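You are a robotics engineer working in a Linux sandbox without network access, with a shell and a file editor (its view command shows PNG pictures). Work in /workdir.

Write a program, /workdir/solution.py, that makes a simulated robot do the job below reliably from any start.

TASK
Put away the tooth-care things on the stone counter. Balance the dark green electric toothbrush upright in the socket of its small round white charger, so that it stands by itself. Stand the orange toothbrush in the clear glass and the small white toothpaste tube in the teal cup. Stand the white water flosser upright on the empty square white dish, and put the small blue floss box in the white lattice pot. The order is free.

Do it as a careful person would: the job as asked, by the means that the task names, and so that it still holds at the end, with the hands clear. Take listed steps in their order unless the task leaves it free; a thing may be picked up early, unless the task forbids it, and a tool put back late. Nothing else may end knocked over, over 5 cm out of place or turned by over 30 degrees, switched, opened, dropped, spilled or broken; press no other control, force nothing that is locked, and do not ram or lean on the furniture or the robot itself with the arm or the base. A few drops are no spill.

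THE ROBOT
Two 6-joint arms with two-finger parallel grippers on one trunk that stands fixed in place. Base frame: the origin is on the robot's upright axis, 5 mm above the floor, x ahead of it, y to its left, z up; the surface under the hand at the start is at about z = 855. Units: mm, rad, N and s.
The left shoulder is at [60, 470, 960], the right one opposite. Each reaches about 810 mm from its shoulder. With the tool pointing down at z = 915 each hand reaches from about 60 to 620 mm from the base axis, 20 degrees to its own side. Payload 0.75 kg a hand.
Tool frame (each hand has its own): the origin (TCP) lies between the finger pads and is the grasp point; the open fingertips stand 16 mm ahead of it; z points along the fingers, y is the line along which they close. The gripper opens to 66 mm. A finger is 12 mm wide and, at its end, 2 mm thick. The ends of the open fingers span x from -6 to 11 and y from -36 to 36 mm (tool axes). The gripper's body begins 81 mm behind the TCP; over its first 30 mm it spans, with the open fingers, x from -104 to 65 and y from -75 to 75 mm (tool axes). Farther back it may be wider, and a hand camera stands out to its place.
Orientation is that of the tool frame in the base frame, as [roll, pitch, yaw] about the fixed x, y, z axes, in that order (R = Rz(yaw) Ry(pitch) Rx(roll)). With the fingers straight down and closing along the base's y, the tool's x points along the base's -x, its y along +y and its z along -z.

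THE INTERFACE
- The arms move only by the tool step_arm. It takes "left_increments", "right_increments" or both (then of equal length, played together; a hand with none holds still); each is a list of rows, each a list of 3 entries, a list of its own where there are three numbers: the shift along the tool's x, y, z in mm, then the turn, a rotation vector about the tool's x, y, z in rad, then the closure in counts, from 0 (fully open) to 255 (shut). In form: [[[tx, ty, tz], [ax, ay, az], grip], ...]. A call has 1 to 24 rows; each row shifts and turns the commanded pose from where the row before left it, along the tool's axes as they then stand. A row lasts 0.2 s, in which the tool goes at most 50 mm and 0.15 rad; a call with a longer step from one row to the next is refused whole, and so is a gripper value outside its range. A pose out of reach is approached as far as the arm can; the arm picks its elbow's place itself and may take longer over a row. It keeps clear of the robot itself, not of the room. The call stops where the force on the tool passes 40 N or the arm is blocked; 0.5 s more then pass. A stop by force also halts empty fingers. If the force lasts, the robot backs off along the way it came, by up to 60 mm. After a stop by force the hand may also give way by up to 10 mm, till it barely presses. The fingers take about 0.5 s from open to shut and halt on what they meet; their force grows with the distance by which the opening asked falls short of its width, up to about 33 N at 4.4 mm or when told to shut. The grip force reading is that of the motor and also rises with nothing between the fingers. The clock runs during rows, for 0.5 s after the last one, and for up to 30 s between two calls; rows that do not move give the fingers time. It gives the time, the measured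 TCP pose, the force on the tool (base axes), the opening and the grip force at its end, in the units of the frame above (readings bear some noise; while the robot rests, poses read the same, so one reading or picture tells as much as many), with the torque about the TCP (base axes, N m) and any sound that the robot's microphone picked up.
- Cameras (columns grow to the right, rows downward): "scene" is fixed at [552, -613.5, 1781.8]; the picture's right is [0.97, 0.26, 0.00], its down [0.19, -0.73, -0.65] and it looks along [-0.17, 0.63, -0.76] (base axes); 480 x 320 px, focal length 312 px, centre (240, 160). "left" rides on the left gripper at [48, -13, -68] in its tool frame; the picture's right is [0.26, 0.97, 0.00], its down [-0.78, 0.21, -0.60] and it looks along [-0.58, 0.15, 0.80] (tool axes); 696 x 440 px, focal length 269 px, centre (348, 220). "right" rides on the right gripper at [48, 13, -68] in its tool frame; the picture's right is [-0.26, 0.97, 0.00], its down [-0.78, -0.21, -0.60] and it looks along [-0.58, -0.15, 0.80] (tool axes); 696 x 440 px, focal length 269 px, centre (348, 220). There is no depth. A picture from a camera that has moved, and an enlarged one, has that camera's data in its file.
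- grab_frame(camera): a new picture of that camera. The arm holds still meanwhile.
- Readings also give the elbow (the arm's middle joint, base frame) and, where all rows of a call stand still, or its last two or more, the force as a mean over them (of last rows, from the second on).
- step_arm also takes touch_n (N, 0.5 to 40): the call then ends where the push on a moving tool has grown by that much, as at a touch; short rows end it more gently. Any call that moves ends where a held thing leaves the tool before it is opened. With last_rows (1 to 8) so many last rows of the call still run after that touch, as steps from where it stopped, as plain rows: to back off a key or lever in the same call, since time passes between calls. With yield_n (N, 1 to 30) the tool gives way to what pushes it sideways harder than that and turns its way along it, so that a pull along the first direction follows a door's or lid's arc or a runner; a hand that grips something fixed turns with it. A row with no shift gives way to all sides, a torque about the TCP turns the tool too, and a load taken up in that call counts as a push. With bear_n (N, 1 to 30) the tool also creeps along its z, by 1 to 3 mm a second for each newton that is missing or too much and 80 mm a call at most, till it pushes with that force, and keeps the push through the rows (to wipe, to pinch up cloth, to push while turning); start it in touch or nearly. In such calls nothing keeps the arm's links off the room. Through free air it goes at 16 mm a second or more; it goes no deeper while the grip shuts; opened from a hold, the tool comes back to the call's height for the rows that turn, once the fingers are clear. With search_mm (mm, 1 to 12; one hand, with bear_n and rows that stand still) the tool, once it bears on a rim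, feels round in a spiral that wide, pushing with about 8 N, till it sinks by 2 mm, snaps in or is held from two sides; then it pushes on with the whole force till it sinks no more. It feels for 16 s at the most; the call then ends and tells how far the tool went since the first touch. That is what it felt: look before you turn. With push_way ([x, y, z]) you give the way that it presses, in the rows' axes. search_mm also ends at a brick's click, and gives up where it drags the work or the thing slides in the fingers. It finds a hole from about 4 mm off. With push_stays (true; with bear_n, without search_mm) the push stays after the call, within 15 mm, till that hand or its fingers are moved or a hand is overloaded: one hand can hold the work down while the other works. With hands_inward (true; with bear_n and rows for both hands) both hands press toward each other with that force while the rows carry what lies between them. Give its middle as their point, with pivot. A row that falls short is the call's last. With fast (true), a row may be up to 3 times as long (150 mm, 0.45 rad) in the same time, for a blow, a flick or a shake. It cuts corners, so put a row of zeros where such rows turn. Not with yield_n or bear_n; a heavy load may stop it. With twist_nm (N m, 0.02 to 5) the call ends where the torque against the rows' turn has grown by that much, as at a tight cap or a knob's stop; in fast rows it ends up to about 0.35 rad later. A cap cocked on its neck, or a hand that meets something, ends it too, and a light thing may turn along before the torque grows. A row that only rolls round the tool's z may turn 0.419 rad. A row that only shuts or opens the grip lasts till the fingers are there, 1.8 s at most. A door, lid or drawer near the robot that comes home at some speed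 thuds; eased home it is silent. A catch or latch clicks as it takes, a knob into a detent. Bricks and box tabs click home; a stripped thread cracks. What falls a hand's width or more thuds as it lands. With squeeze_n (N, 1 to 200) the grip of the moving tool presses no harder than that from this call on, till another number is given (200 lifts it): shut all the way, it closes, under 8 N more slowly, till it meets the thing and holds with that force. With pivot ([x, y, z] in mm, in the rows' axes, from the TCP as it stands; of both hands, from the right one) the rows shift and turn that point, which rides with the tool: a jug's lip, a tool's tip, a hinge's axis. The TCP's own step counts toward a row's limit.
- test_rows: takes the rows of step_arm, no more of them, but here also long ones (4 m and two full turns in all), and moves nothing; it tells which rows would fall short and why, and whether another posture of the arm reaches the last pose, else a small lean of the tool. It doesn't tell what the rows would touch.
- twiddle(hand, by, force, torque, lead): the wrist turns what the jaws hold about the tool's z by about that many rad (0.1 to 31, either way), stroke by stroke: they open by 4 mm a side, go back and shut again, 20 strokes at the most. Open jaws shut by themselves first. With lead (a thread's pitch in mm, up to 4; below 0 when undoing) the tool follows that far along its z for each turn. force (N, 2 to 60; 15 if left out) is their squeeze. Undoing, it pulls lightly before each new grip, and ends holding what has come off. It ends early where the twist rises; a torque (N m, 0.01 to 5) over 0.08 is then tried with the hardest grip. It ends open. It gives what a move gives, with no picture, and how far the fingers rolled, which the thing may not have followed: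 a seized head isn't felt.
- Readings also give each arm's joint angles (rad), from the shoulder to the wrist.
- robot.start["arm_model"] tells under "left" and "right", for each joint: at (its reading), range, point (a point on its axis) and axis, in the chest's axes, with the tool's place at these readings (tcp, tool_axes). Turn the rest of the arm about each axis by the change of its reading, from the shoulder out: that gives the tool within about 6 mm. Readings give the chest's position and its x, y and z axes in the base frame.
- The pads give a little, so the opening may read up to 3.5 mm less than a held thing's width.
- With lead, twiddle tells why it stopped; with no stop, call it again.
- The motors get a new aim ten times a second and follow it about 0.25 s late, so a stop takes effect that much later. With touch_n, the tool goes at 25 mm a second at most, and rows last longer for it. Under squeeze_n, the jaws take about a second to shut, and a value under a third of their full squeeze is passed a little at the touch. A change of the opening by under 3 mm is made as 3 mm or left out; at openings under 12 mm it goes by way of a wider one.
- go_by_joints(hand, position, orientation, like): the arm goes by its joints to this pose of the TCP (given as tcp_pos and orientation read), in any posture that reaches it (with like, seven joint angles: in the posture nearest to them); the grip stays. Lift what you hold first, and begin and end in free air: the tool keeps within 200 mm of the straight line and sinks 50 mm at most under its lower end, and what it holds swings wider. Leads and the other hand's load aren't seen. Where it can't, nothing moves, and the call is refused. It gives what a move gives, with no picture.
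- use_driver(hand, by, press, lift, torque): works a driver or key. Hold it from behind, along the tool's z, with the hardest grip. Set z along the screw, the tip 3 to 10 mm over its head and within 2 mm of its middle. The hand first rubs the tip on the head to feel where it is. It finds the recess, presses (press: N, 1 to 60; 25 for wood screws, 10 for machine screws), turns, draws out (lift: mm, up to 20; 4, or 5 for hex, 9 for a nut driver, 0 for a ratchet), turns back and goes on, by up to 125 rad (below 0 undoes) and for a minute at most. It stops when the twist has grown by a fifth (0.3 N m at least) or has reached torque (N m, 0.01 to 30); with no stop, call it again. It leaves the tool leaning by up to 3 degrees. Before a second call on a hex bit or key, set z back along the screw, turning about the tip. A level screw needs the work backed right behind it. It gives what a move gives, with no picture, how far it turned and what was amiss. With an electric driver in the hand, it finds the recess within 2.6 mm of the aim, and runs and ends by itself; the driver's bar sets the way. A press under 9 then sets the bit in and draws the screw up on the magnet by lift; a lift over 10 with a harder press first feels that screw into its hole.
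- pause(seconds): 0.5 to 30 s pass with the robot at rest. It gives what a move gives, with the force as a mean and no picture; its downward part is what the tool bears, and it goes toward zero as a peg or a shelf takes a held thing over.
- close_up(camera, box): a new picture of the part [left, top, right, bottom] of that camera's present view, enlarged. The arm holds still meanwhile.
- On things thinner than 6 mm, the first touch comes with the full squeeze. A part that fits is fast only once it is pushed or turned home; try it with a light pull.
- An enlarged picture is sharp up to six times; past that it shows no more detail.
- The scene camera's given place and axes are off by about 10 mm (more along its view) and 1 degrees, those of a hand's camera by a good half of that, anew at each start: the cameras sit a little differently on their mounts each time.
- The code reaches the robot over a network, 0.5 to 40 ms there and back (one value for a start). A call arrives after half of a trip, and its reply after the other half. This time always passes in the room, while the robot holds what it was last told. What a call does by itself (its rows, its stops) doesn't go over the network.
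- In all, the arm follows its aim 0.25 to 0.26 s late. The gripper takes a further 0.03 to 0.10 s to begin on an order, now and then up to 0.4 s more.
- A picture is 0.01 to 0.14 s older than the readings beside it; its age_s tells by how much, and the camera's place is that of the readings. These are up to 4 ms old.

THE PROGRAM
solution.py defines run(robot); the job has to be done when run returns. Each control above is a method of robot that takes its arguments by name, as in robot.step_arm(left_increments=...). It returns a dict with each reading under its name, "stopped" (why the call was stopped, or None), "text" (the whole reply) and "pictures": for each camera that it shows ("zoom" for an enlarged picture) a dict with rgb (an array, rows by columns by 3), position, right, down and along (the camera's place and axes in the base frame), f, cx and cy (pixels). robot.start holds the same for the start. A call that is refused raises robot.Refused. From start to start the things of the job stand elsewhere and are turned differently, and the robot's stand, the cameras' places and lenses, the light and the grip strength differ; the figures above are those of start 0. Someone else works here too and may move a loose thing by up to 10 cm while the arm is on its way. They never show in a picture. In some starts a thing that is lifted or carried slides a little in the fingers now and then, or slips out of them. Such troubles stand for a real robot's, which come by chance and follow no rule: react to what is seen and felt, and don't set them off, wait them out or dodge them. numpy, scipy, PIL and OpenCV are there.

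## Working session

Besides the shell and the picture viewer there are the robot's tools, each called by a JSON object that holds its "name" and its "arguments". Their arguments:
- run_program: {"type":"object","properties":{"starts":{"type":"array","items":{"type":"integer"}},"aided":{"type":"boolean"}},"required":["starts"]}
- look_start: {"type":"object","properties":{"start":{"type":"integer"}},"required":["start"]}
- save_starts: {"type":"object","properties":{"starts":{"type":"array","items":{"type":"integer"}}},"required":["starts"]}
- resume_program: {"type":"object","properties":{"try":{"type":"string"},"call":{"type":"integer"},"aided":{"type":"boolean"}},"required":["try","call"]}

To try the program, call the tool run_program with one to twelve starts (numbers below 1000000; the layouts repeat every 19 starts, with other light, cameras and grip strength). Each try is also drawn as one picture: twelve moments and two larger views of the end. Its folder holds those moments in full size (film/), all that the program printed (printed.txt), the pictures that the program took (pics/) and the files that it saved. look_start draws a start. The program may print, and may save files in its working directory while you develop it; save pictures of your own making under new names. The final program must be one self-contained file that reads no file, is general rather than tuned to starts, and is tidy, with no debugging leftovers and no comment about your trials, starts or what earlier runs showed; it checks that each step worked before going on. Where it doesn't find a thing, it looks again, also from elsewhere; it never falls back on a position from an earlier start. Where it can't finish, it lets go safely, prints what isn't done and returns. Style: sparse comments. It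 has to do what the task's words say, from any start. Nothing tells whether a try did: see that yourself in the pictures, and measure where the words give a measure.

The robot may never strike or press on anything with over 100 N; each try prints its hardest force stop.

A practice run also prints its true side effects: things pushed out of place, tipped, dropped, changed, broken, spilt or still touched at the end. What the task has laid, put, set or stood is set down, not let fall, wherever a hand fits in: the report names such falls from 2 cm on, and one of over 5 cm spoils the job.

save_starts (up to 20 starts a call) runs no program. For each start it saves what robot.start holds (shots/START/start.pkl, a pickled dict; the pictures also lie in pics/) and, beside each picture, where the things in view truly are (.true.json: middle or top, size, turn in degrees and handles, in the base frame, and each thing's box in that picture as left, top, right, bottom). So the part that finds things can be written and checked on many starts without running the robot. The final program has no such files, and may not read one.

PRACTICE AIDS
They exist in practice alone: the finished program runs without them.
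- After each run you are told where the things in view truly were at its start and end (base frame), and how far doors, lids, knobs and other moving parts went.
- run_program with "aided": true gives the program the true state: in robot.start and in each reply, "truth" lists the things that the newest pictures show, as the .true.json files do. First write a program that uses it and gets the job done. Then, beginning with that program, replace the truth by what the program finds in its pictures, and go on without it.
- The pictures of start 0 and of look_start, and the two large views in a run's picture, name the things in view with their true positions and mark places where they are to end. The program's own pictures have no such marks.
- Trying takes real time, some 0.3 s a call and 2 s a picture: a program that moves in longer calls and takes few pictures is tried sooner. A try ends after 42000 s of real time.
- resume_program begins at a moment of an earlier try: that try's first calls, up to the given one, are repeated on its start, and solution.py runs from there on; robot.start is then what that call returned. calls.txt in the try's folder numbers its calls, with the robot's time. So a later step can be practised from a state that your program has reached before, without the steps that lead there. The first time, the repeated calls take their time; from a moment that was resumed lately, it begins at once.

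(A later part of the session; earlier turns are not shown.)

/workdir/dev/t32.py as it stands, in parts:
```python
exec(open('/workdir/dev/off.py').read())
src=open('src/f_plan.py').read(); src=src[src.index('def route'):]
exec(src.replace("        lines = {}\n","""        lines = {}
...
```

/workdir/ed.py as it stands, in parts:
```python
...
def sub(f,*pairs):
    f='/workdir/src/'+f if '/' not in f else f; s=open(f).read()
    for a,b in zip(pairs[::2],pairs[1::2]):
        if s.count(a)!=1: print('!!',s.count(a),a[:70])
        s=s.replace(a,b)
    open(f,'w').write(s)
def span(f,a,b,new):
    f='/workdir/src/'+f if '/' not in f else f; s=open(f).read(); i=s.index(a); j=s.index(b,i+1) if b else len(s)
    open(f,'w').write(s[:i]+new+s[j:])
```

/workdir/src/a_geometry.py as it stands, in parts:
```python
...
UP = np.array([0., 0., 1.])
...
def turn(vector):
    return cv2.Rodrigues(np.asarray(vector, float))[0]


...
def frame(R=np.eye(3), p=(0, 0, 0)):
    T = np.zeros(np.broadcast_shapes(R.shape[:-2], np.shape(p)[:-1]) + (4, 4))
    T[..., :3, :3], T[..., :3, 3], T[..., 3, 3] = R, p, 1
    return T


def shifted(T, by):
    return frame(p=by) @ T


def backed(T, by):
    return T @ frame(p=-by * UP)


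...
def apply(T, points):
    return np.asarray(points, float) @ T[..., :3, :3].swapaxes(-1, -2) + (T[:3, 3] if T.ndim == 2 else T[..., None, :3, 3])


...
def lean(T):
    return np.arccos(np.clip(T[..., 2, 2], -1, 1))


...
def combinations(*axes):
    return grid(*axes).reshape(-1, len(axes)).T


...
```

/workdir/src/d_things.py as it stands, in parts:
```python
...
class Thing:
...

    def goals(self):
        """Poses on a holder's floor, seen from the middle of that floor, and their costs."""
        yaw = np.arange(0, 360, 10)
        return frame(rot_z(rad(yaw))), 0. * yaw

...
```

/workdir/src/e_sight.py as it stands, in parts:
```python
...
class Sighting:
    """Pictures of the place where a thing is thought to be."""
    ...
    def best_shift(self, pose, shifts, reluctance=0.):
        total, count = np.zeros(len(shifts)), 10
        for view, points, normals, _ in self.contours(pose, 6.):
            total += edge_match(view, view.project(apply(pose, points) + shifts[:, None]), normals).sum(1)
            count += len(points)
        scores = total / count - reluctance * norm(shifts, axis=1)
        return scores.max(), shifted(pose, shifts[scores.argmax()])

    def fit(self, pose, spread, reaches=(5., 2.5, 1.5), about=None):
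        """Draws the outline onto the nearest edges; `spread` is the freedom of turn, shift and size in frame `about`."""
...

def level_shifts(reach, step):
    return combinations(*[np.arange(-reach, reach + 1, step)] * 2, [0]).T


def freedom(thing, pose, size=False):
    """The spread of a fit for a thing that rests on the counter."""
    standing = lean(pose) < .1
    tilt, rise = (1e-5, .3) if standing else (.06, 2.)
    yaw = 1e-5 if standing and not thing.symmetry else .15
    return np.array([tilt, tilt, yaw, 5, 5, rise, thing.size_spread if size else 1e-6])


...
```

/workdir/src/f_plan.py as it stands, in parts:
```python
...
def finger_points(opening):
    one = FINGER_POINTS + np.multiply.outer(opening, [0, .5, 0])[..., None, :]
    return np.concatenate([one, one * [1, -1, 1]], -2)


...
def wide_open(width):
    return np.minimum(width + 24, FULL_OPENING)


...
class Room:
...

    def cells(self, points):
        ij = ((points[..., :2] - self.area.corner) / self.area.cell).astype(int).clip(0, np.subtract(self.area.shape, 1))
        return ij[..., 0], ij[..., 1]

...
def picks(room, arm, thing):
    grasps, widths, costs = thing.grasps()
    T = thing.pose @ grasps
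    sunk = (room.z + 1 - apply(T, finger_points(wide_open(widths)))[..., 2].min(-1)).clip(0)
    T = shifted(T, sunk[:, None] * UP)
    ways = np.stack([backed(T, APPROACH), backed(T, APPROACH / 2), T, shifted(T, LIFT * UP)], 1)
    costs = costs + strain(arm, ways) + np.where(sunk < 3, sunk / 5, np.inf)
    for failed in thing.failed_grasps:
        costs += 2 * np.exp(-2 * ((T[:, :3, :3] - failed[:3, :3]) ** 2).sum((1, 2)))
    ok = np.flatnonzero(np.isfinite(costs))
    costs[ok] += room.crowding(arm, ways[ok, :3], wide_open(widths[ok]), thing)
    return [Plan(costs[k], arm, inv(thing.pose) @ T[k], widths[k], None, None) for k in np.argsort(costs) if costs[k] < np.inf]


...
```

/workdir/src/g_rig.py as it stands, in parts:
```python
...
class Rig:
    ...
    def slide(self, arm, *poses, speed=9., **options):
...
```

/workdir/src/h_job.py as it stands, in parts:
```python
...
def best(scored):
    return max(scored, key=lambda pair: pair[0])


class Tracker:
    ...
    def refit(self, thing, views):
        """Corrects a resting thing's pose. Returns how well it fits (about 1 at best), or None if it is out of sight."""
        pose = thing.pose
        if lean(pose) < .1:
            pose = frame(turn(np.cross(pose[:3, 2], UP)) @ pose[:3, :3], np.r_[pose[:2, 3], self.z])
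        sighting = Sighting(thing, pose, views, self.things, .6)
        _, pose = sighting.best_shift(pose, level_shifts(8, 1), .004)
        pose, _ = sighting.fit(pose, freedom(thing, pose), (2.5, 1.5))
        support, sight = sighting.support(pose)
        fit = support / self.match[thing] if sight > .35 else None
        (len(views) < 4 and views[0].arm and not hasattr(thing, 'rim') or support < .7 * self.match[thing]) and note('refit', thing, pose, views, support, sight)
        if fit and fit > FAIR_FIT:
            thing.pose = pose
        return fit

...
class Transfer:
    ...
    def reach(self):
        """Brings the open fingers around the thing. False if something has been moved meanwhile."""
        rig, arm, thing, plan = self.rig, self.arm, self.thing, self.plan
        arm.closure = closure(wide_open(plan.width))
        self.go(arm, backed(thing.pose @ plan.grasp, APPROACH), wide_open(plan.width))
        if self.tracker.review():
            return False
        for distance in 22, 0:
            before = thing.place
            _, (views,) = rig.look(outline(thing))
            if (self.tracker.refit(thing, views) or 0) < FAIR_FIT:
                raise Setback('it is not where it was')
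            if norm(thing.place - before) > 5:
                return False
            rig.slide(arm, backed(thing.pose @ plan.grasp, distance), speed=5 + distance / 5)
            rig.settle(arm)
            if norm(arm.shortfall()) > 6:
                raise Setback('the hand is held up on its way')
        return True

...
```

```bash
cd /workdir && cat dev/spy.py dev/off.py dev/t34.py; cat lg.sh lr.sh par.sh ed.py
```

```text
import time, pickle, traceback, os
np.set_printoptions(linewidth=200,suppress=True,precision=1)
TNAMES={Cup:'rinsing cup',ElectricBrush:'electric toothbrush',OrangeBrush:'toothbrush',FlossBox:'dental floss box',Flosser:'water flosser',Pot:'lattice pot',Dish:'tablet dish',Tube:'toothpaste tube',Charger:'toothbrush charger',Glass:'tooth glass'}
class Spy:
    def __init__(s,robot):
        s.r=robot; s.start=robot.start; s.Refused=robot.Refused; s.n=0; s.t=0; s.truth={}; s.f=open('log.txt','w'); s.t0=time.time(); s.k=0; s.rep=open('replies.pkl','wb'); pickle.dump(robot.start,s.rep); os.makedirs('fits',exist_ok=True)
    def __getattr__(s,name):
        def call(**kw):
            try: r=getattr(s.r,name)(**kw)
            except s.Refused as e:
                pickle.dump((name,str(e)),s.rep); note('REFUSED',name,str(e)[:200]); raise
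            s.n+=1; s.t=r.get('time',s.t)
            s.truth.update({t['name']:t for t in r.get('truth',[])})
            pickle.dump((name,{**r,'truth':None,'pictures':{c:{**p,'rgb':None} for c,p in r.get('pictures',{}).items()}}),s.rep); s.rep.flush()
            if r.get('stopped') or 'sound' in r.get('text','') or 'heard' in r.get('text',''): note('TEXT',r.get('stopped'),[l for l in r['text'].split('\n') if not l.startswith(('left_','right_','chest','time'))])
            return r
        return call
def note(tag,*a):
    s=SPY; txt=a
    if a and isinstance(a[0],Thing) and len(a)>2 and isinstance(a[2],list):
        t,pose,views=a[:3]; T=s.truth.get(TNAMES[type(t)]); s.k+=1
        old=t.pose if t.pose is not None else pose
        txt=['#%d'%s.k,t.name,apply(pose,t.middle),'moved',apply(pose,t.middle)-apply(old,t.middle),'%.1f°'%np.degrees(apart(pose,old)[1]),'lean %.1f'%np.degrees(lean(pose)),'foot %.1f'%(apply(pose,t.points)[:,2].min()-JOB.rig.stone.z),*a[3:]]
        if T: txt+=['| true',apply(pose,t.middle)-T.get('centre',T.get('top')),T.get('tilt'),T.get('foot_top_z',[0])[0]]
        ims=[]
        for v,P,N,_ in Sighting(t,pose,views,JOB.things,.3,20,3).contours(pose,2.):
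            k=260/v.size.max(); im=cv2.resize(v.rgb,None,fx=k,fy=k,interpolation=cv2.INTER_AREA).clip(0,255).astype(np.uint8)[:260,:260]
            for u in (v.project(apply(pose,P))+.5)*k: im[min(int(u[1]),im.shape[0]-1),min(int(u[0]),im.shape[1]-1)]=(255,0,0)
            ims.append(np.pad(im,((0,260-im.shape[0]),(0,2),(0,0))))
        if ims: cv2.imwrite('fits/%03d_%s.png'%(s.k,tag),np.hstack(ims)[...,::-1])
    print('%d %.0fs r%.0f'%(s.n,s.t,time.time()-s.t0),tag,*['%.2f'%x if isinstance(x,(float,np.floating)) else x for x in txt],file=s.f,flush=True)
def wrap(cls,name,after):
    f=getattr(cls,name)
    def g(self,*a,**k):
        n=SPY.n; r=f(self,*a,**k); after(self,r,SPY.n-n,*a,**k); return r
    setattr(cls,name,g)
def _err(a): return (a.pose-a.tool(a.target+a.offset))[:3,3]
wrap(Rig,'play',lambda s,r,n,p,**k: s.stone and [note('   play',a.name[0],len(p[a]),a.pose[:3,3].round(),'err',_err(a),'jerr',1e3*(a.motors-a.target),'lead',1e3*(a.aim-a.motors)[:3],'drag',a.drag[:3],'q',np.round(a.motors*100).astype(int),'w',a.opening) for a in p])
wrap(Rig,'hand_view',lambda s,v,n,a: s.stone and note('   view',a.name[0],len(v.found[0]) if getattr(v,'found',0) else 0,(a.pose-a.links(a.motors+s.calibration[a][:6],a.base())[2])[:3,3]))
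HELD={}
def _ff(s,r,n,p,**k):
    with open('ff.txt','a') as f:
        for a in p:
            t=HELD.get(a); load=type(t.thing).__name__ if t and t.holding() else '-'
            low=apply(a.pose@inv(t.grasp),t.thing.points)[:,2].min()-s.stone.z if load!='-' else 999
            if a.aligned: print(SPY.n,a.name,load,'%.0f'%low,len(p[a]),*['%.5f'%x for x in np.r_[a.target,a.aim,a.motors,a.drag]],file=f)
wrap(Rig,'play',_ff)
wrap(Transfer,'__init__',lambda s,*a: HELD.update({s.arm:s}))
_init=Tracker.__init__
def _i(self,*a):
    global JOB; JOB=self; _init(self,*a)
Tracker.__init__=_i
_run=run
def run(robot):
    global SPY; SPY=Spy(robot)
    try: _run(SPY)
    except Exception: note('EXC',traceback.format_exc()); raise
    finally: note('end',__import__('resource').getrusage(0).ru_maxrss//1024,'MB cpu',time.process_time())
SOLIDS=[LINK_PART,*HAND_PARTS,*FINGER_PARTS.values()]
def dump(tag,tracker,thing,views,**more):
    os.makedirs('dumps',exist_ok=True)
    V=[dict(png=cv2.imencode('.png',v.rgb,[cv2.IMWRITE_PNG_COMPRESSION,1])[1],f=v.f,centre=v.centre,T=v.T,tint=v.tint,arm=v.arm and v.arm.name,robot=[(SOLIDS.index(p),T) for p,T in v.robot]) for v in views]
    TH=[(type(t).__name__,t.form,t.scale,t.pose,tracker.match.get(t),t in tracker.stowed) for t in tracker.things]
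    pickle.dump(dict(views=V,things=TH,thing=type(thing).__name__,z=tracker.z,truth=dict(SPY.truth),arms=[(a.errors,a.motors,a.opening) for a in tracker.rig.arms],**more),open('dumps/%04d_%s_%s.pkl'%(SPY.n,tag,type(thing).__name__),'wb'))
def before(cls,name,f):
    g=getattr(cls,name)
    def h(self,*a,**k): f(self,*a,**k); return g(self,*a,**k)
    setattr(cls,name,h)
before(Tracker,'refit_held',lambda s,arm,t,views,*a: dump('held',s,t,views))
before(Tracker,'find',lambda s,t,views,near=None,**k: near is None and len(views)<8 and dump('find',s,t,views))
wrap(Tracker,'__init__',lambda s,*a: dump('first',s,None,s.first_views))
import pickle,json,sys,time,os,glob
sys.path.insert(0,'/workdir')
from mont import montage
for f in sorted(glob.glob('/workdir/src/*.py')): exec(compile(open(f).read(),f,'exec'))
np.set_printoptions(linewidth=200,suppress=True,precision=2)
cv2.setNumThreads(1)
RUNS={int(d.split('start')[1]):d for d in glob.glob('/workdir/runs/00[678]_start*')}
def show(ims,cols,out='/workdir/v/a.png',scale=1.,labels=None):
    montage([np.ascontiguousarray(i[...,::-1]) if i.ndim==3 else i for i in ims],cols,out,scale,labels)
def cal(d,cache=True):
    if cache and os.path.exists(d+'/cal2.pkl'): return pickle.load(open(d+'/cal2.pkl','rb'))
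    L=pickle.load(open(d+'/log.pkl','rb'))
    A={n:Arm(n,L['start']) for n in('left','right')}; arms=list(A.values()); views=[]
    ov=View(L['mosaic'],arms)
    for n,r,p,*z in L['sweep']+L['shots']:
        for a in arms: a.update(r)
        views.append(View(p,arms,A[n])); views[-1].zooms=z[0] if z else {}
    stone,placed=calibrate(ov,ov.T.copy(),855.,arms,views)
    P=grid(np.arange(430,600,12),np.arange(-500,500,12),[stone.z]).reshape(-1,3)
    for a in arms+[None]:
        vs=[v for v in views+[ov] if v.arm is a]; c=[]
        for v in vs:
            u=v.project(P[v.shows(P)]).astype(int); u=u[v.smooth_stone()[u[:,1],u[:,0]]>0]; c.append(chroma(v.rgb[u[:,1],u[:,0]]))
        for v in vs: v.tint=np.median(np.concatenate(c),0)
    ov.zooms=L['scene']; zooms={}
    for v in views+[ov]:
        v.__dict__.pop('stone',None)
        for n,p in v.__dict__.pop('zooms').items():
            w=View(p,arms,v.arm); w.T=v.T; w.tint=v.tint; w.motors=v.motors; w.states=v.states if v.arm else views[-1].states
            zooms.setdefault(n,[]).append(w)
    out=(L['truth'],arms,ov,stone,views,zooms)
    pickle.dump(out,open(d+'/cal2.pkl','wb'))
    return out
NAMES={Cup:'rinsing cup',ElectricBrush:'electric toothbrush',OrangeBrush:'toothbrush',FlossBox:'dental floss box',Flosser:'water flosser',Pot:'lattice pot',Dish:'tablet dish',Tube:'toothpaste tube',Charger:'toothbrush charger',Glass:'tooth glass'}
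def overlay(thing,pose,views,others=(),px=300,n=6):
    S=Sighting(thing,pose,views,others,.3,15,n); ims=[]
    for v,P,N,_ in S.contours(pose,2.):
        k=px/v.size.max(); im=cv2.resize(v.rgb,None,fx=k,fy=k,interpolation=cv2.INTER_CUBIC).clip(0,255).astype(np.uint8)
        for u in (v.project(apply(pose,P))+.5)*k: im[min(int(u[1]),im.shape[0]-1),min(int(u[0]),im.shape[1]-1)]=(255,0,0)
        ims.append(im)
    return ims+[np.zeros((8,8,3),np.uint8)]*(n-len(ims))
def ypr(T): return '(%d,%d,%s)'%(np.degrees(bearing(T[:3,2])),np.degrees(-np.arcsin(T[2,2])),'u' if T[2,0]<0 else 'o')
PAIRS=((ElectricBrush,Charger),(Tube,Cup),(FlossBox,Pot),(OrangeBrush,Glass),(Flosser,Dish))
def world(k):
    tr,arms,ov,stone,views,zooms=cal(RUNS[k]); th=pickle.load(open(RUNS[k]+'/things.pkl','rb')); D={type(t):t for t in th}
    for t in th: t.shape_as(t.form,t.scale); t.failed_grasps=[]
    for a in arms: a.motors=HOME.copy()
    return Room(stone.z,th,arms,[ov]+views),D,ov,views
import types
SOLIDS=[LINK_PART,*HAND_PARTS,*FINGER_PARTS.values()]
note=lambda *a:0
def undump(f,first=False):
    D=pickle.load(open(f,'rb')); d=os.path.dirname(os.path.dirname(f)); views=[]
    start=pickle.load(open(d+'/replies.pkl','rb')); arms=[Arm(n,start) for n in('left','right')]
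    for a,(e,m,o) in zip(arms,D['arms']): a.errors,a.motors,a.opening=e,m,o
    for x in D['views']:
        v=View.__new__(View); v.__dict__.update(x); v.rgb=cv2.imdecode(v.png,1); v.robot=[(SOLIDS[k],T) for k,T in v.robot]; views.append(v)
    tr=Tracker.__new__(Tracker); tr.things=[]; tr.match={}; tr.stowed=set(); tr.z=D['z']; tr.rig=types.SimpleNamespace(arms=arms)
    for n,form,scale,pose,m,st in D['things']:
        t=globals()[n](); t.shape_as(form,scale); t.pose=pose; tr.things.append(t); tr.match[t]=m
        if st: tr.stowed.add(t)
    thing=next((t for t in tr.things if type(t).__name__==D['thing']),None)
    if first:
        t0,_,tr.first_views,_=undump(glob.glob(d+'/dumps/*first*')[0]); tr.first=t0
        tr.first_poses={t:o.pose for t,o in zip(tr.things,t0.things) if o.pose is not None}
    return tr,thing,views,D['truth']
exec(open('/workdir/dev/off.py').read())
tr,t,views,truth=undump('runs/016_start70/dumps/0503_find_Flosser.pkl',True)
others=[o for o in tr.things if o is not t and o.pose is not None]
def note(tag,t,pose,views,*a): global P; P=pose; print(apply(pose,t.middle),a)
t0=time.time(); print(tr.find(t,views),time.time()-t0)
for p in likely_poses(t,t.rests,views,others,tr.z,*COUNTER): print(apply(p,t.middle),np.degrees([lean(p),bearing(p[:3,2]),bearing(p[:3,0])]))
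show(overlay(t,P,views,others,300,3)+[cv2.resize((views[0].rgb*(1-.7*views[0].unchanged[...,None])).astype(np.uint8),None,fx=.3,fy=.3)],4)
#!/bin/bash
# lg.sh run start [from-pattern] [n]
grep -v "   play\|   view\|discover" /workdir/runs/$1_start$2/log.txt | awk -v p="${3:-.}" '$0~p{f=1} f' | cut -d' ' -f1,4- | tr -s ' ' | sed 's/electric toothbrush/EL/;s/orange toothbrush/OR/;s/toothpaste tube/TU/;s/water flosser/FL/;s/floss box/BOX/;s/\[ /[/g;s/np.float64//g' | cut -c1-${W:-170} | head -${4:-60}
#!/bin/bash
# lr.sh run start from to : log incl. play lines
awk -v a=$3 -v b=$4 '$1>=a && $1<=b' /workdir/runs/$1_start$2/log.txt | grep -v "   view" | cut -d' ' -f1,4- | tr -s ' ' | sed 's/electric toothbrush/EL/;s/orange toothbrush/OR/;s/toothpaste tube/TU/;s/water flosser/FL/;s/floss box/BOX/;s/\[ /[/g;s/ jerr \[[^]]*\]//;s/ drag \[[^]]*\]//' | cut -c1-${W:-150}
#!/bin/bash
export OMP_NUM_THREADS=1 OPENBLAS_NUM_THREADS=1; f=$1; shift
(python3 $f 0 "$@" > /tmp/o0 2>&1 & python3 $f 1 "$@" > /tmp/o1 2>&1; wait); sort -s -n -k1,1 /tmp/o0 /tmp/o1
import sys
def sub(f,*pairs):
    f='/workdir/src/'+f if '/' not in f else f; s=open(f).read()
    for a,b in zip(pairs[::2],pairs[1::2]):
        if s.count(a)!=1: print('!!',s.count(a),a[:70])
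        s=s.replace(a,b)
    open(f,'w').write(s)
def span(f,a,b,new):
    f='/workdir/src/'+f if '/' not in f else f; s=open(f).read(); i=s.index(a); j=s.index(b,i+1) if b else len(s)
    open(f,'w').write(s[:i]+new+s[j:])
```

View /workdir/start0/pics/000_scene.png

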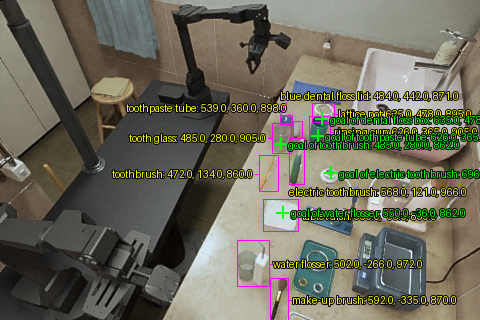

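```bash
cd /workdir && W=170 ./lg.sh 016 69 "orange" 40; echo; W=170 ./lg.sh 016 75 "orange" 40
```

```text
311 plan OR None None
330 review []
334 refit #30 OR [478.4 -184.1 872.2] moved [-0.4 0.3 0. ] 4.8° lean 89.6 foot -1.0 0.83 2.34 | true [5.4 6.9 0.2] 6 866.00
339 refit #31 OR [478.9 -185.6 872.5] moved [0.5 -1.4 0.3] 0.9° lean 89.6 foot -0.7 0.84 1.98 | true [5.9 5.4 0.5] 6 866.00
342 gripped 7.50 7.00
347 held #32 OR [480.8 -184.3 900.7] moved [1.5 0.2 1.3] 1.4° lean 89.3 foot 27.4 0.82 1.04 | true [5.8 5.7 0.7] 3 893.00
347 miss [23.4 27.8 26.5]
352 held #33 OR [463. -211.8 895.2] moved [-0. 0.2 -1.8] 0.9° lean 91.1 foot 20.7 0.76 1.04 | true [6. 5.2 -0.8] 11 888.00
352 miss [-1.9 0.3 24. ]
357 held #34 OR [464.5 -211.2 883.6] moved [0.5 -0. -0.5] 0.4° lean 90.1 foot 10.5 0.70 1.04 | true [6.5 4.8 -0.4] 11 876.00
357 miss [0.4 0.8 10.9]
362 held #35 OR [464.7 -211.8 872.4] moved [0.2 0.2 0.3] 0.6° lean 90.1 foot -0.5 0.79 1.05 | true [5.7 5.2 -0.6] 11 865.00
362 miss [0.7 0.2 -0.3]
368 refit #36 OR [463.6 -211. 872.7] moved [-1.2 0.9 0.3] 2.9° lean 89.6 foot -0.3 0.84 2.06 | true [5.6 6. 0.7] 6 866.00
388 find #37 dish [585.6 -295.2 871.1] moved [4.1 -0.2 -0.4] 0.1° lean 0.0 foot -0.2 0.74 0.95 | true [10.6 6.8 0.1] 0 867.00
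388 review []
392 refit #38 OR [464.1 -211.8 872.3] moved [-0. 0. 0.] 0.2° lean 89.9 foot -0.9 0.79 2.67 | true [6.1 5.2 0.3] 6 866.00
397 refit #39 OR [464.1 -211.8 872.2] moved [-0. 0.1 -0.2] 0.6° lean 90.2 foot -1.4 0.78 2.26 | true [6.1 5.2 0.2] 6 866.00
403 gripped 5.20 7.00
410 held #40 OR [463.2 -220.5 909.1] moved [-1. -10.6 11.3] 5.8° lean 94.4 foot 28.6 0.53 1.34 | true [12.2 -6.5 10.1] 3 892.00
410 miss [-89.9 -198.3 43.5]
417 held #41 OR [484.3 -134. 1000. ] moved [-0.9 6. 4.8] 1.9° lean 61.8 foot 86.9 0.59 1.56 | true [9.3 -4. 7. ] 33 939.00
417 miss [-73.6 -101.2 85.4]
423 held #42 OR [484.4 -133.8 999.8] moved [0.1 0.2 -0.2] 3.2° lean 62.4 foot 87.5 0.59 1.57 | true [9.4 -3.8 6.8] 33 939.00
423 miss [-73.4 -101.5 86. ]
423 SETBACK OR it cannot be set down as it is held
429 held #43 OR [484.9 -131.2 1001.4] moved [0.4 2.6 1.6] 1.6° lean 63.9 foot 91.0 0.59 1.55 | true [9.9 -1.2 8.4] 33 939.00
429 miss [-72.2 -100. 89.6]
433 held #44 OR [484.9 -131.3 1001.3] moved [0. -0.1 -0. ] 0.6° lean 64.1 foot 91.4 0.57 1.55 | true [9.9 -1.3 8.3] 33 939.00
433 miss [-100.6 238.6 89.2]
438 held #45 OR [523.6 -282.1 945.3] moved [9.2 -18.8 10.3] 1.8° lean 85.8 foot 67.4 0.43 0.80 | true [22.6 -14.1 22.3] 13 898.00
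438 miss [-18.5 87.6 65.6]
442 held #46 OR [523.9 -282.4 948.1] moved [0.3 -0.3 2.7] 1.4° lean 85.7 foot 69.9 0.40 0.78 | true [22.9 -14.4 25.1] 13 898.00
442 miss [-18.2 87.3 68.1]
447 held #47 OR [505.5 -368.3 885.9] moved [-10.6 6.3 -24.4] 14.3° lean 77.5 foot -4.5 0.43 1.58 | true [19.5 5.7 2.9] 12 868.00
447 miss [-8.9 24.9 -6.3]
451 held #48 OR [505.5 -368.3 886.1] moved [-0. -0.1 0.2] 0.9° lean 77.8 foot -3.9 0.43 1.57 | true [19.5 5.7 3.1] 12 868.00
451 miss [-8.8 24.8 -5.6]
457 held #49 OR [493.3 -399.4 886.5] moved [-11.1 3.1 -12.3] 0.9° lean 90.5 foot 12.8 0.64 1.66 | true [7.3 10.6 -8.5] 12 878.00
457 miss [-10.9 4.2 14.5]

65 find #1 OR [451. -0.6 865.9] moved [-0.1 0.1 0.5] 5.9° lean 90.3 foot -1.3 0.70 0.82 | true [-1. 6.4 -0.1] 6 860.00
65 review []
69 refit #2 EL [548.4 -3.1 969.8] moved [-0. 0.1 -0.3] 0.0° lean 0.0 foot 0.1 0.83 2.50 | true [-1.6 5.9 -2.2] 0 861.00
77 refit #3 EL [548.7 -2.8 969.7] moved [0.3 0.3 -0.1] 0.0° lean 0.0 foot 0.1 0.82 2.34 | true [-1.3 6.2 -2.3] 0 861.00
79 gripped 26.20 26.00
87 held #4 EL [549.6 -3.9 1001.8] moved [0. -1.2 0.6] 1.0° lean 0.6 foot 32.0 0.83 2.08 | true [-0.4 7.1 -3.2] 1 894.00
87 miss [-117.6 -71.6 20.1]
95 held #5 EL [596.5 20.5 1055.2] moved [-0.4 -0.5 -0.1] 0.8° lean 0.6 foot 85.4 0.81 1.51 | true [-1.5 6.5 -2.8] 0 947.00
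95 miss [-71.9 -46.6 73.4]
102 held #6 EL [654.9 77.6 1015. ] moved [-0. 0.2 -1.1] 0.3° lean 8.1 foot 44.6 0.80 1.63 | true [-2.1 7.6 -2. ] 8 905.00
102 miss [0. 1.6 34.2]
111 held #7 EL [655.7 76.8 1005.8] moved [-0.4 0.4 -0.2] 0.4° lean 8.7 foot 35.4 0.79 1.67 | true [-2.3 7.8 -2.2] 9 896.00
111 miss [1.5 -0.5 25.3]
122 held #8 EL [656. 75. 1003.2] moved [-0.2 -0. 2.5] 0.2° lean 8.5 foot 32.7 0.80 1.66 | true [-3. 8. 0.2] 9 891.00
122 miss [1.2 -2.4 22.6]
135 held #9 EL [667.3 65.8 984.7] moved [-0.3 0.4 0.8] 2.3° lean 1.0 foot 14.8 0.83 1.38 | true [-2.7 7.8 -0.3] 1 873.00
135 miss [-0.3 -0.8 2.8]
142 held #10 EL [667.3 67.1 984.6] moved [-0.5 0.5 -0.4] 0.8° lean 1.0 foot 14.8 0.82 1.38 | true [-2.7 8.1 -0.4] 1 873.00
142 miss [-0.2 -0.8 2.7]
149 held #11 EL [667.5 68.3 984.8] moved [0.2 -0.4 0.1] 1.1° lean 1.5 foot 14.9 0.81 1.38 | true [-2.5 8.3 -0.2] 1 873.00
149 miss [-0.4 -0.8 3. ]
155 in #12 EL [665.9 67.3 984.9] moved [-1.5 -1. 0.1] 6.6° lean 0.4 foot 15.2 0.83 2.09 [0.7 0.5 4. ] | true [-2.1 8.3 0.9] 0 873.00
172 review []
176 refit #13 TU [444.8 314.4 904.2] moved [0.1 -0.1 -0. ] 1.6° lean 0.0 foot 0.1 0.79 1.73 | true [-6.2 5.4 -0.8] 0 861.00
181 refit #14 TU [444.7 314.3 904.3] moved [-0. -0.1 0.1] 0.0° lean 0.0 foot 0.2 0.81 1.57 | true [-6.3 5.3 -0.7] 0 861.00
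184 gripped 7.00 7
191 held #15 TU [446. 314.1 929.3] moved [0.1 -0.2 -0.9] 0.9° lean 0.6 foot 25.2 0.78 1.33 | true [-6. 5.1 -1.7] 1 887.00
191 miss [-15.9 117.4 20.3]
198 held #16 TU [435.5 276.1 999.3] moved [-0.3 -0.2 1.7] 0.6° lean 0.8 foot 95.1 0.84 1.80 | true [-5.5 4.1 -0.7] 0 956.00
198 miss [-25.7 81.8 90. ]
205 held #17 TU [449.9 205.3 1021.9] moved [0.2 -0.2 -0.7] 0.9° lean 16.4 foot 116.7 0.86 1.51 | true [-4.1 5.3 -1.1] 16 976.00
205 miss [-1. 3.7 115.4]
212 held #18 TU [451.7 203. 1021.6] moved [0.3 0.5 -0.4] 0.4° lean 17.0 foot 116.4 0.84 1.54 | true [-4.3 5. -0.4] 17 976.00
212 miss [1.3 1.2 115.2]
220 held #19 TU [457.1 194.9 954. ] moved [0.2 -0.5 0.3] 0.7° lean 4.3 foot 49.3 0.73 1.40 | true [-3.9 4.9 -1. ] 4 911.00
220 miss [-1.1 -2. 45.9]
231 mouth TU 0.16
232 plan BOX 3.22 3.22
249 find #20 charger [709. -57.3 874.8] moved [42.7 -124.4 0. ] 0.0° lean 0.0 foot 0.0 0.19 0.76 | true [41. -116.3 -0.2] 0 861.00
249 review []
```

```bash
cd /workdir && cat > /tmp/e.py <<'EOF'
from ed import *
sub('d_things.py','''    def goals(self):
        """Poses on a holder's floor''','''    def settled(self, pose, z):
        """The nearest pose in which the thing rests on a level top at z."""
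        up = max((pose[:3, :3] @ rest[2] for rest in self.rests), key=lambda up: up[2])
        R = turn(np.cross(up, UP)) @ pose[:3, :3]
        return frame(R, np.r_[pose[:2, 3], z - (self.points @ R[2]).min()])

    def goals(self):
        """Poses on a holder's floor''')
span('e_sight.py','def level_shifts','def freedom','''def level_shifts(reach, step):
    return combinations(*[np.arange(-reach, reach + 1, step)] * 2, [0]).T


''')
span('h_job.py','''        pose = thing.pose
        if lean(pose) < .1:''','''        fit = support / self.match''','''        sighting, found = Sighting(thing, thing.pose, views, self.things, .6), []
        for pose in [thing.settled(thing.pose, self.z)] + [thing.pose] * int(lean(thing.pose) > .1):
            _, pose = sighting.best_shift(pose, level_shifts(8, 1), .004)
            pose, _ = sighting.fit(pose, freedom(thing, pose), (2.5, 1.5))
            support, sight = sighting.support(pose)
            found.append((support - .04 * len(found), sight, pose))
        support, sight, pose = best(found)
''')
sub('h_job.py','''            rig.slide(arm, backed(thing.pose @ plan.grasp, distance), speed=5 + distance / 5)
''','''            T = thing.pose @ plan.grasp
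            T = shifted(T, self.room.sunk(T, wide_open(plan.width)) * UP)
            rig.slide(arm, backed(T, distance), speed=5 + distance / 5)
''')
sub('f_plan.py','''    sunk = (room.z + 1 - apply(T, finger_points(wide_open(widths)))[..., 2].min(-1)).clip(0)
''','''    sunk = room.sunk(T, wide_open(widths))
''','''    def cells(self, points):''','''    def sunk(self, T, opening):
        """By how much the fingertips come too near the counter."""
        return (self.z + 1 - apply(T, finger_points(opening))[..., 2].min(-1)).clip(0)

    def cells(self, points):''')
EOF
python3 /tmp/e.py 2>&1 || PYTHONPATH=. python3 /tmp/e.py
cat > dev/only.py <<'EOF'
_pa=put_away
def put_away(rig,tracker,room,holders):
    _pa(rig,tracker,room,{t:h for t,h in holders.items() if isinstance(t,ONLY)})
ONLY=OrangeBrush,
EOF
./build.sh dev/spy.py dev/only.py; W=200 ./lr.sh 016 69 480 520 | cut -c1-200 | head -50
```

```text
2103 solution.py
493 play l 4 [319. 451. 1201.] err [-1.2 1.4 0.5] lead [9.6 -12.8 -3.4] q [14 -55 167 -7 153 13] w 2.10
493 play r 17 [320. -89. 1200.] err [-0.4 1.2 0. ] lead [-1.1 -8. -7. ] q [119 37 67 -58 191 104] w 29.20
496 play l 10 [320. 271. 1199.] err [-0.3 1.1 -1. ] lead [6.4 1.9 -18.3] q [89 -25 144 -37 162 80] w 2.10
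496 play r 10 [319. -269. 1201.] err [-0.6 1.2 1.1] lead [-9. -28. 4.2] q [92 -25 145 -47 165 87] w 29.20
499 play l 10 [321. 90. 1201.] err [1.3 -0.4 0.7] lead [5. -20.2 18.3] q [117 38 63 -47 190 96] w 2.10
499 play r 10 [316. -449. 1200.] err [-4. 0.8 0.2] lead [-14.3 -2. -12.9] q [17 -56 170 -16 155 20] w 29.20
502 play l 17 [344. 473. 1183.] err [0.3 -0.1 1.7] lead [-2.8 -24.9 7.4] q [1 -40 159 0 161 0] w 2.10
502 play r 4 [344. -474. 1178.] err [-1.1 -1.2 -1. ] lead [3.6 10.2 -27. ] q [1 -41 162 -9 162 6] w 29.20
502 in #53 EL [691.2 -102.6 992.6] moved [-0.2 0.3 0.9] 3.7° lean 0.1 foot 16.0 0.86 3.99 [-0. 0.5 4.1] | true [5.2 7.4 1.6] 0 879.00
502 mouth BOX 0.20 0.12 0.08 0.09
502 mouth TU 0.05 0.24 0.06 0.17 0.22
502 recount []
503 play l 19 [411. 99. 1067.] err [1. -1. -0.8] lead [2.6 -7.4 10.1] q [64 3 188 124 52 -145] w 2.10
505 play r 18 [436. -371. 929.] err [-0.2 -0.4 -1.9] lead [-0. -2.2 -6.8] q [49 4 207 -65 87 -174] w 32.20
```

```bash
cd /workdir && grep -c "def settled\|def sunk" solution.py
```

```text
2
```

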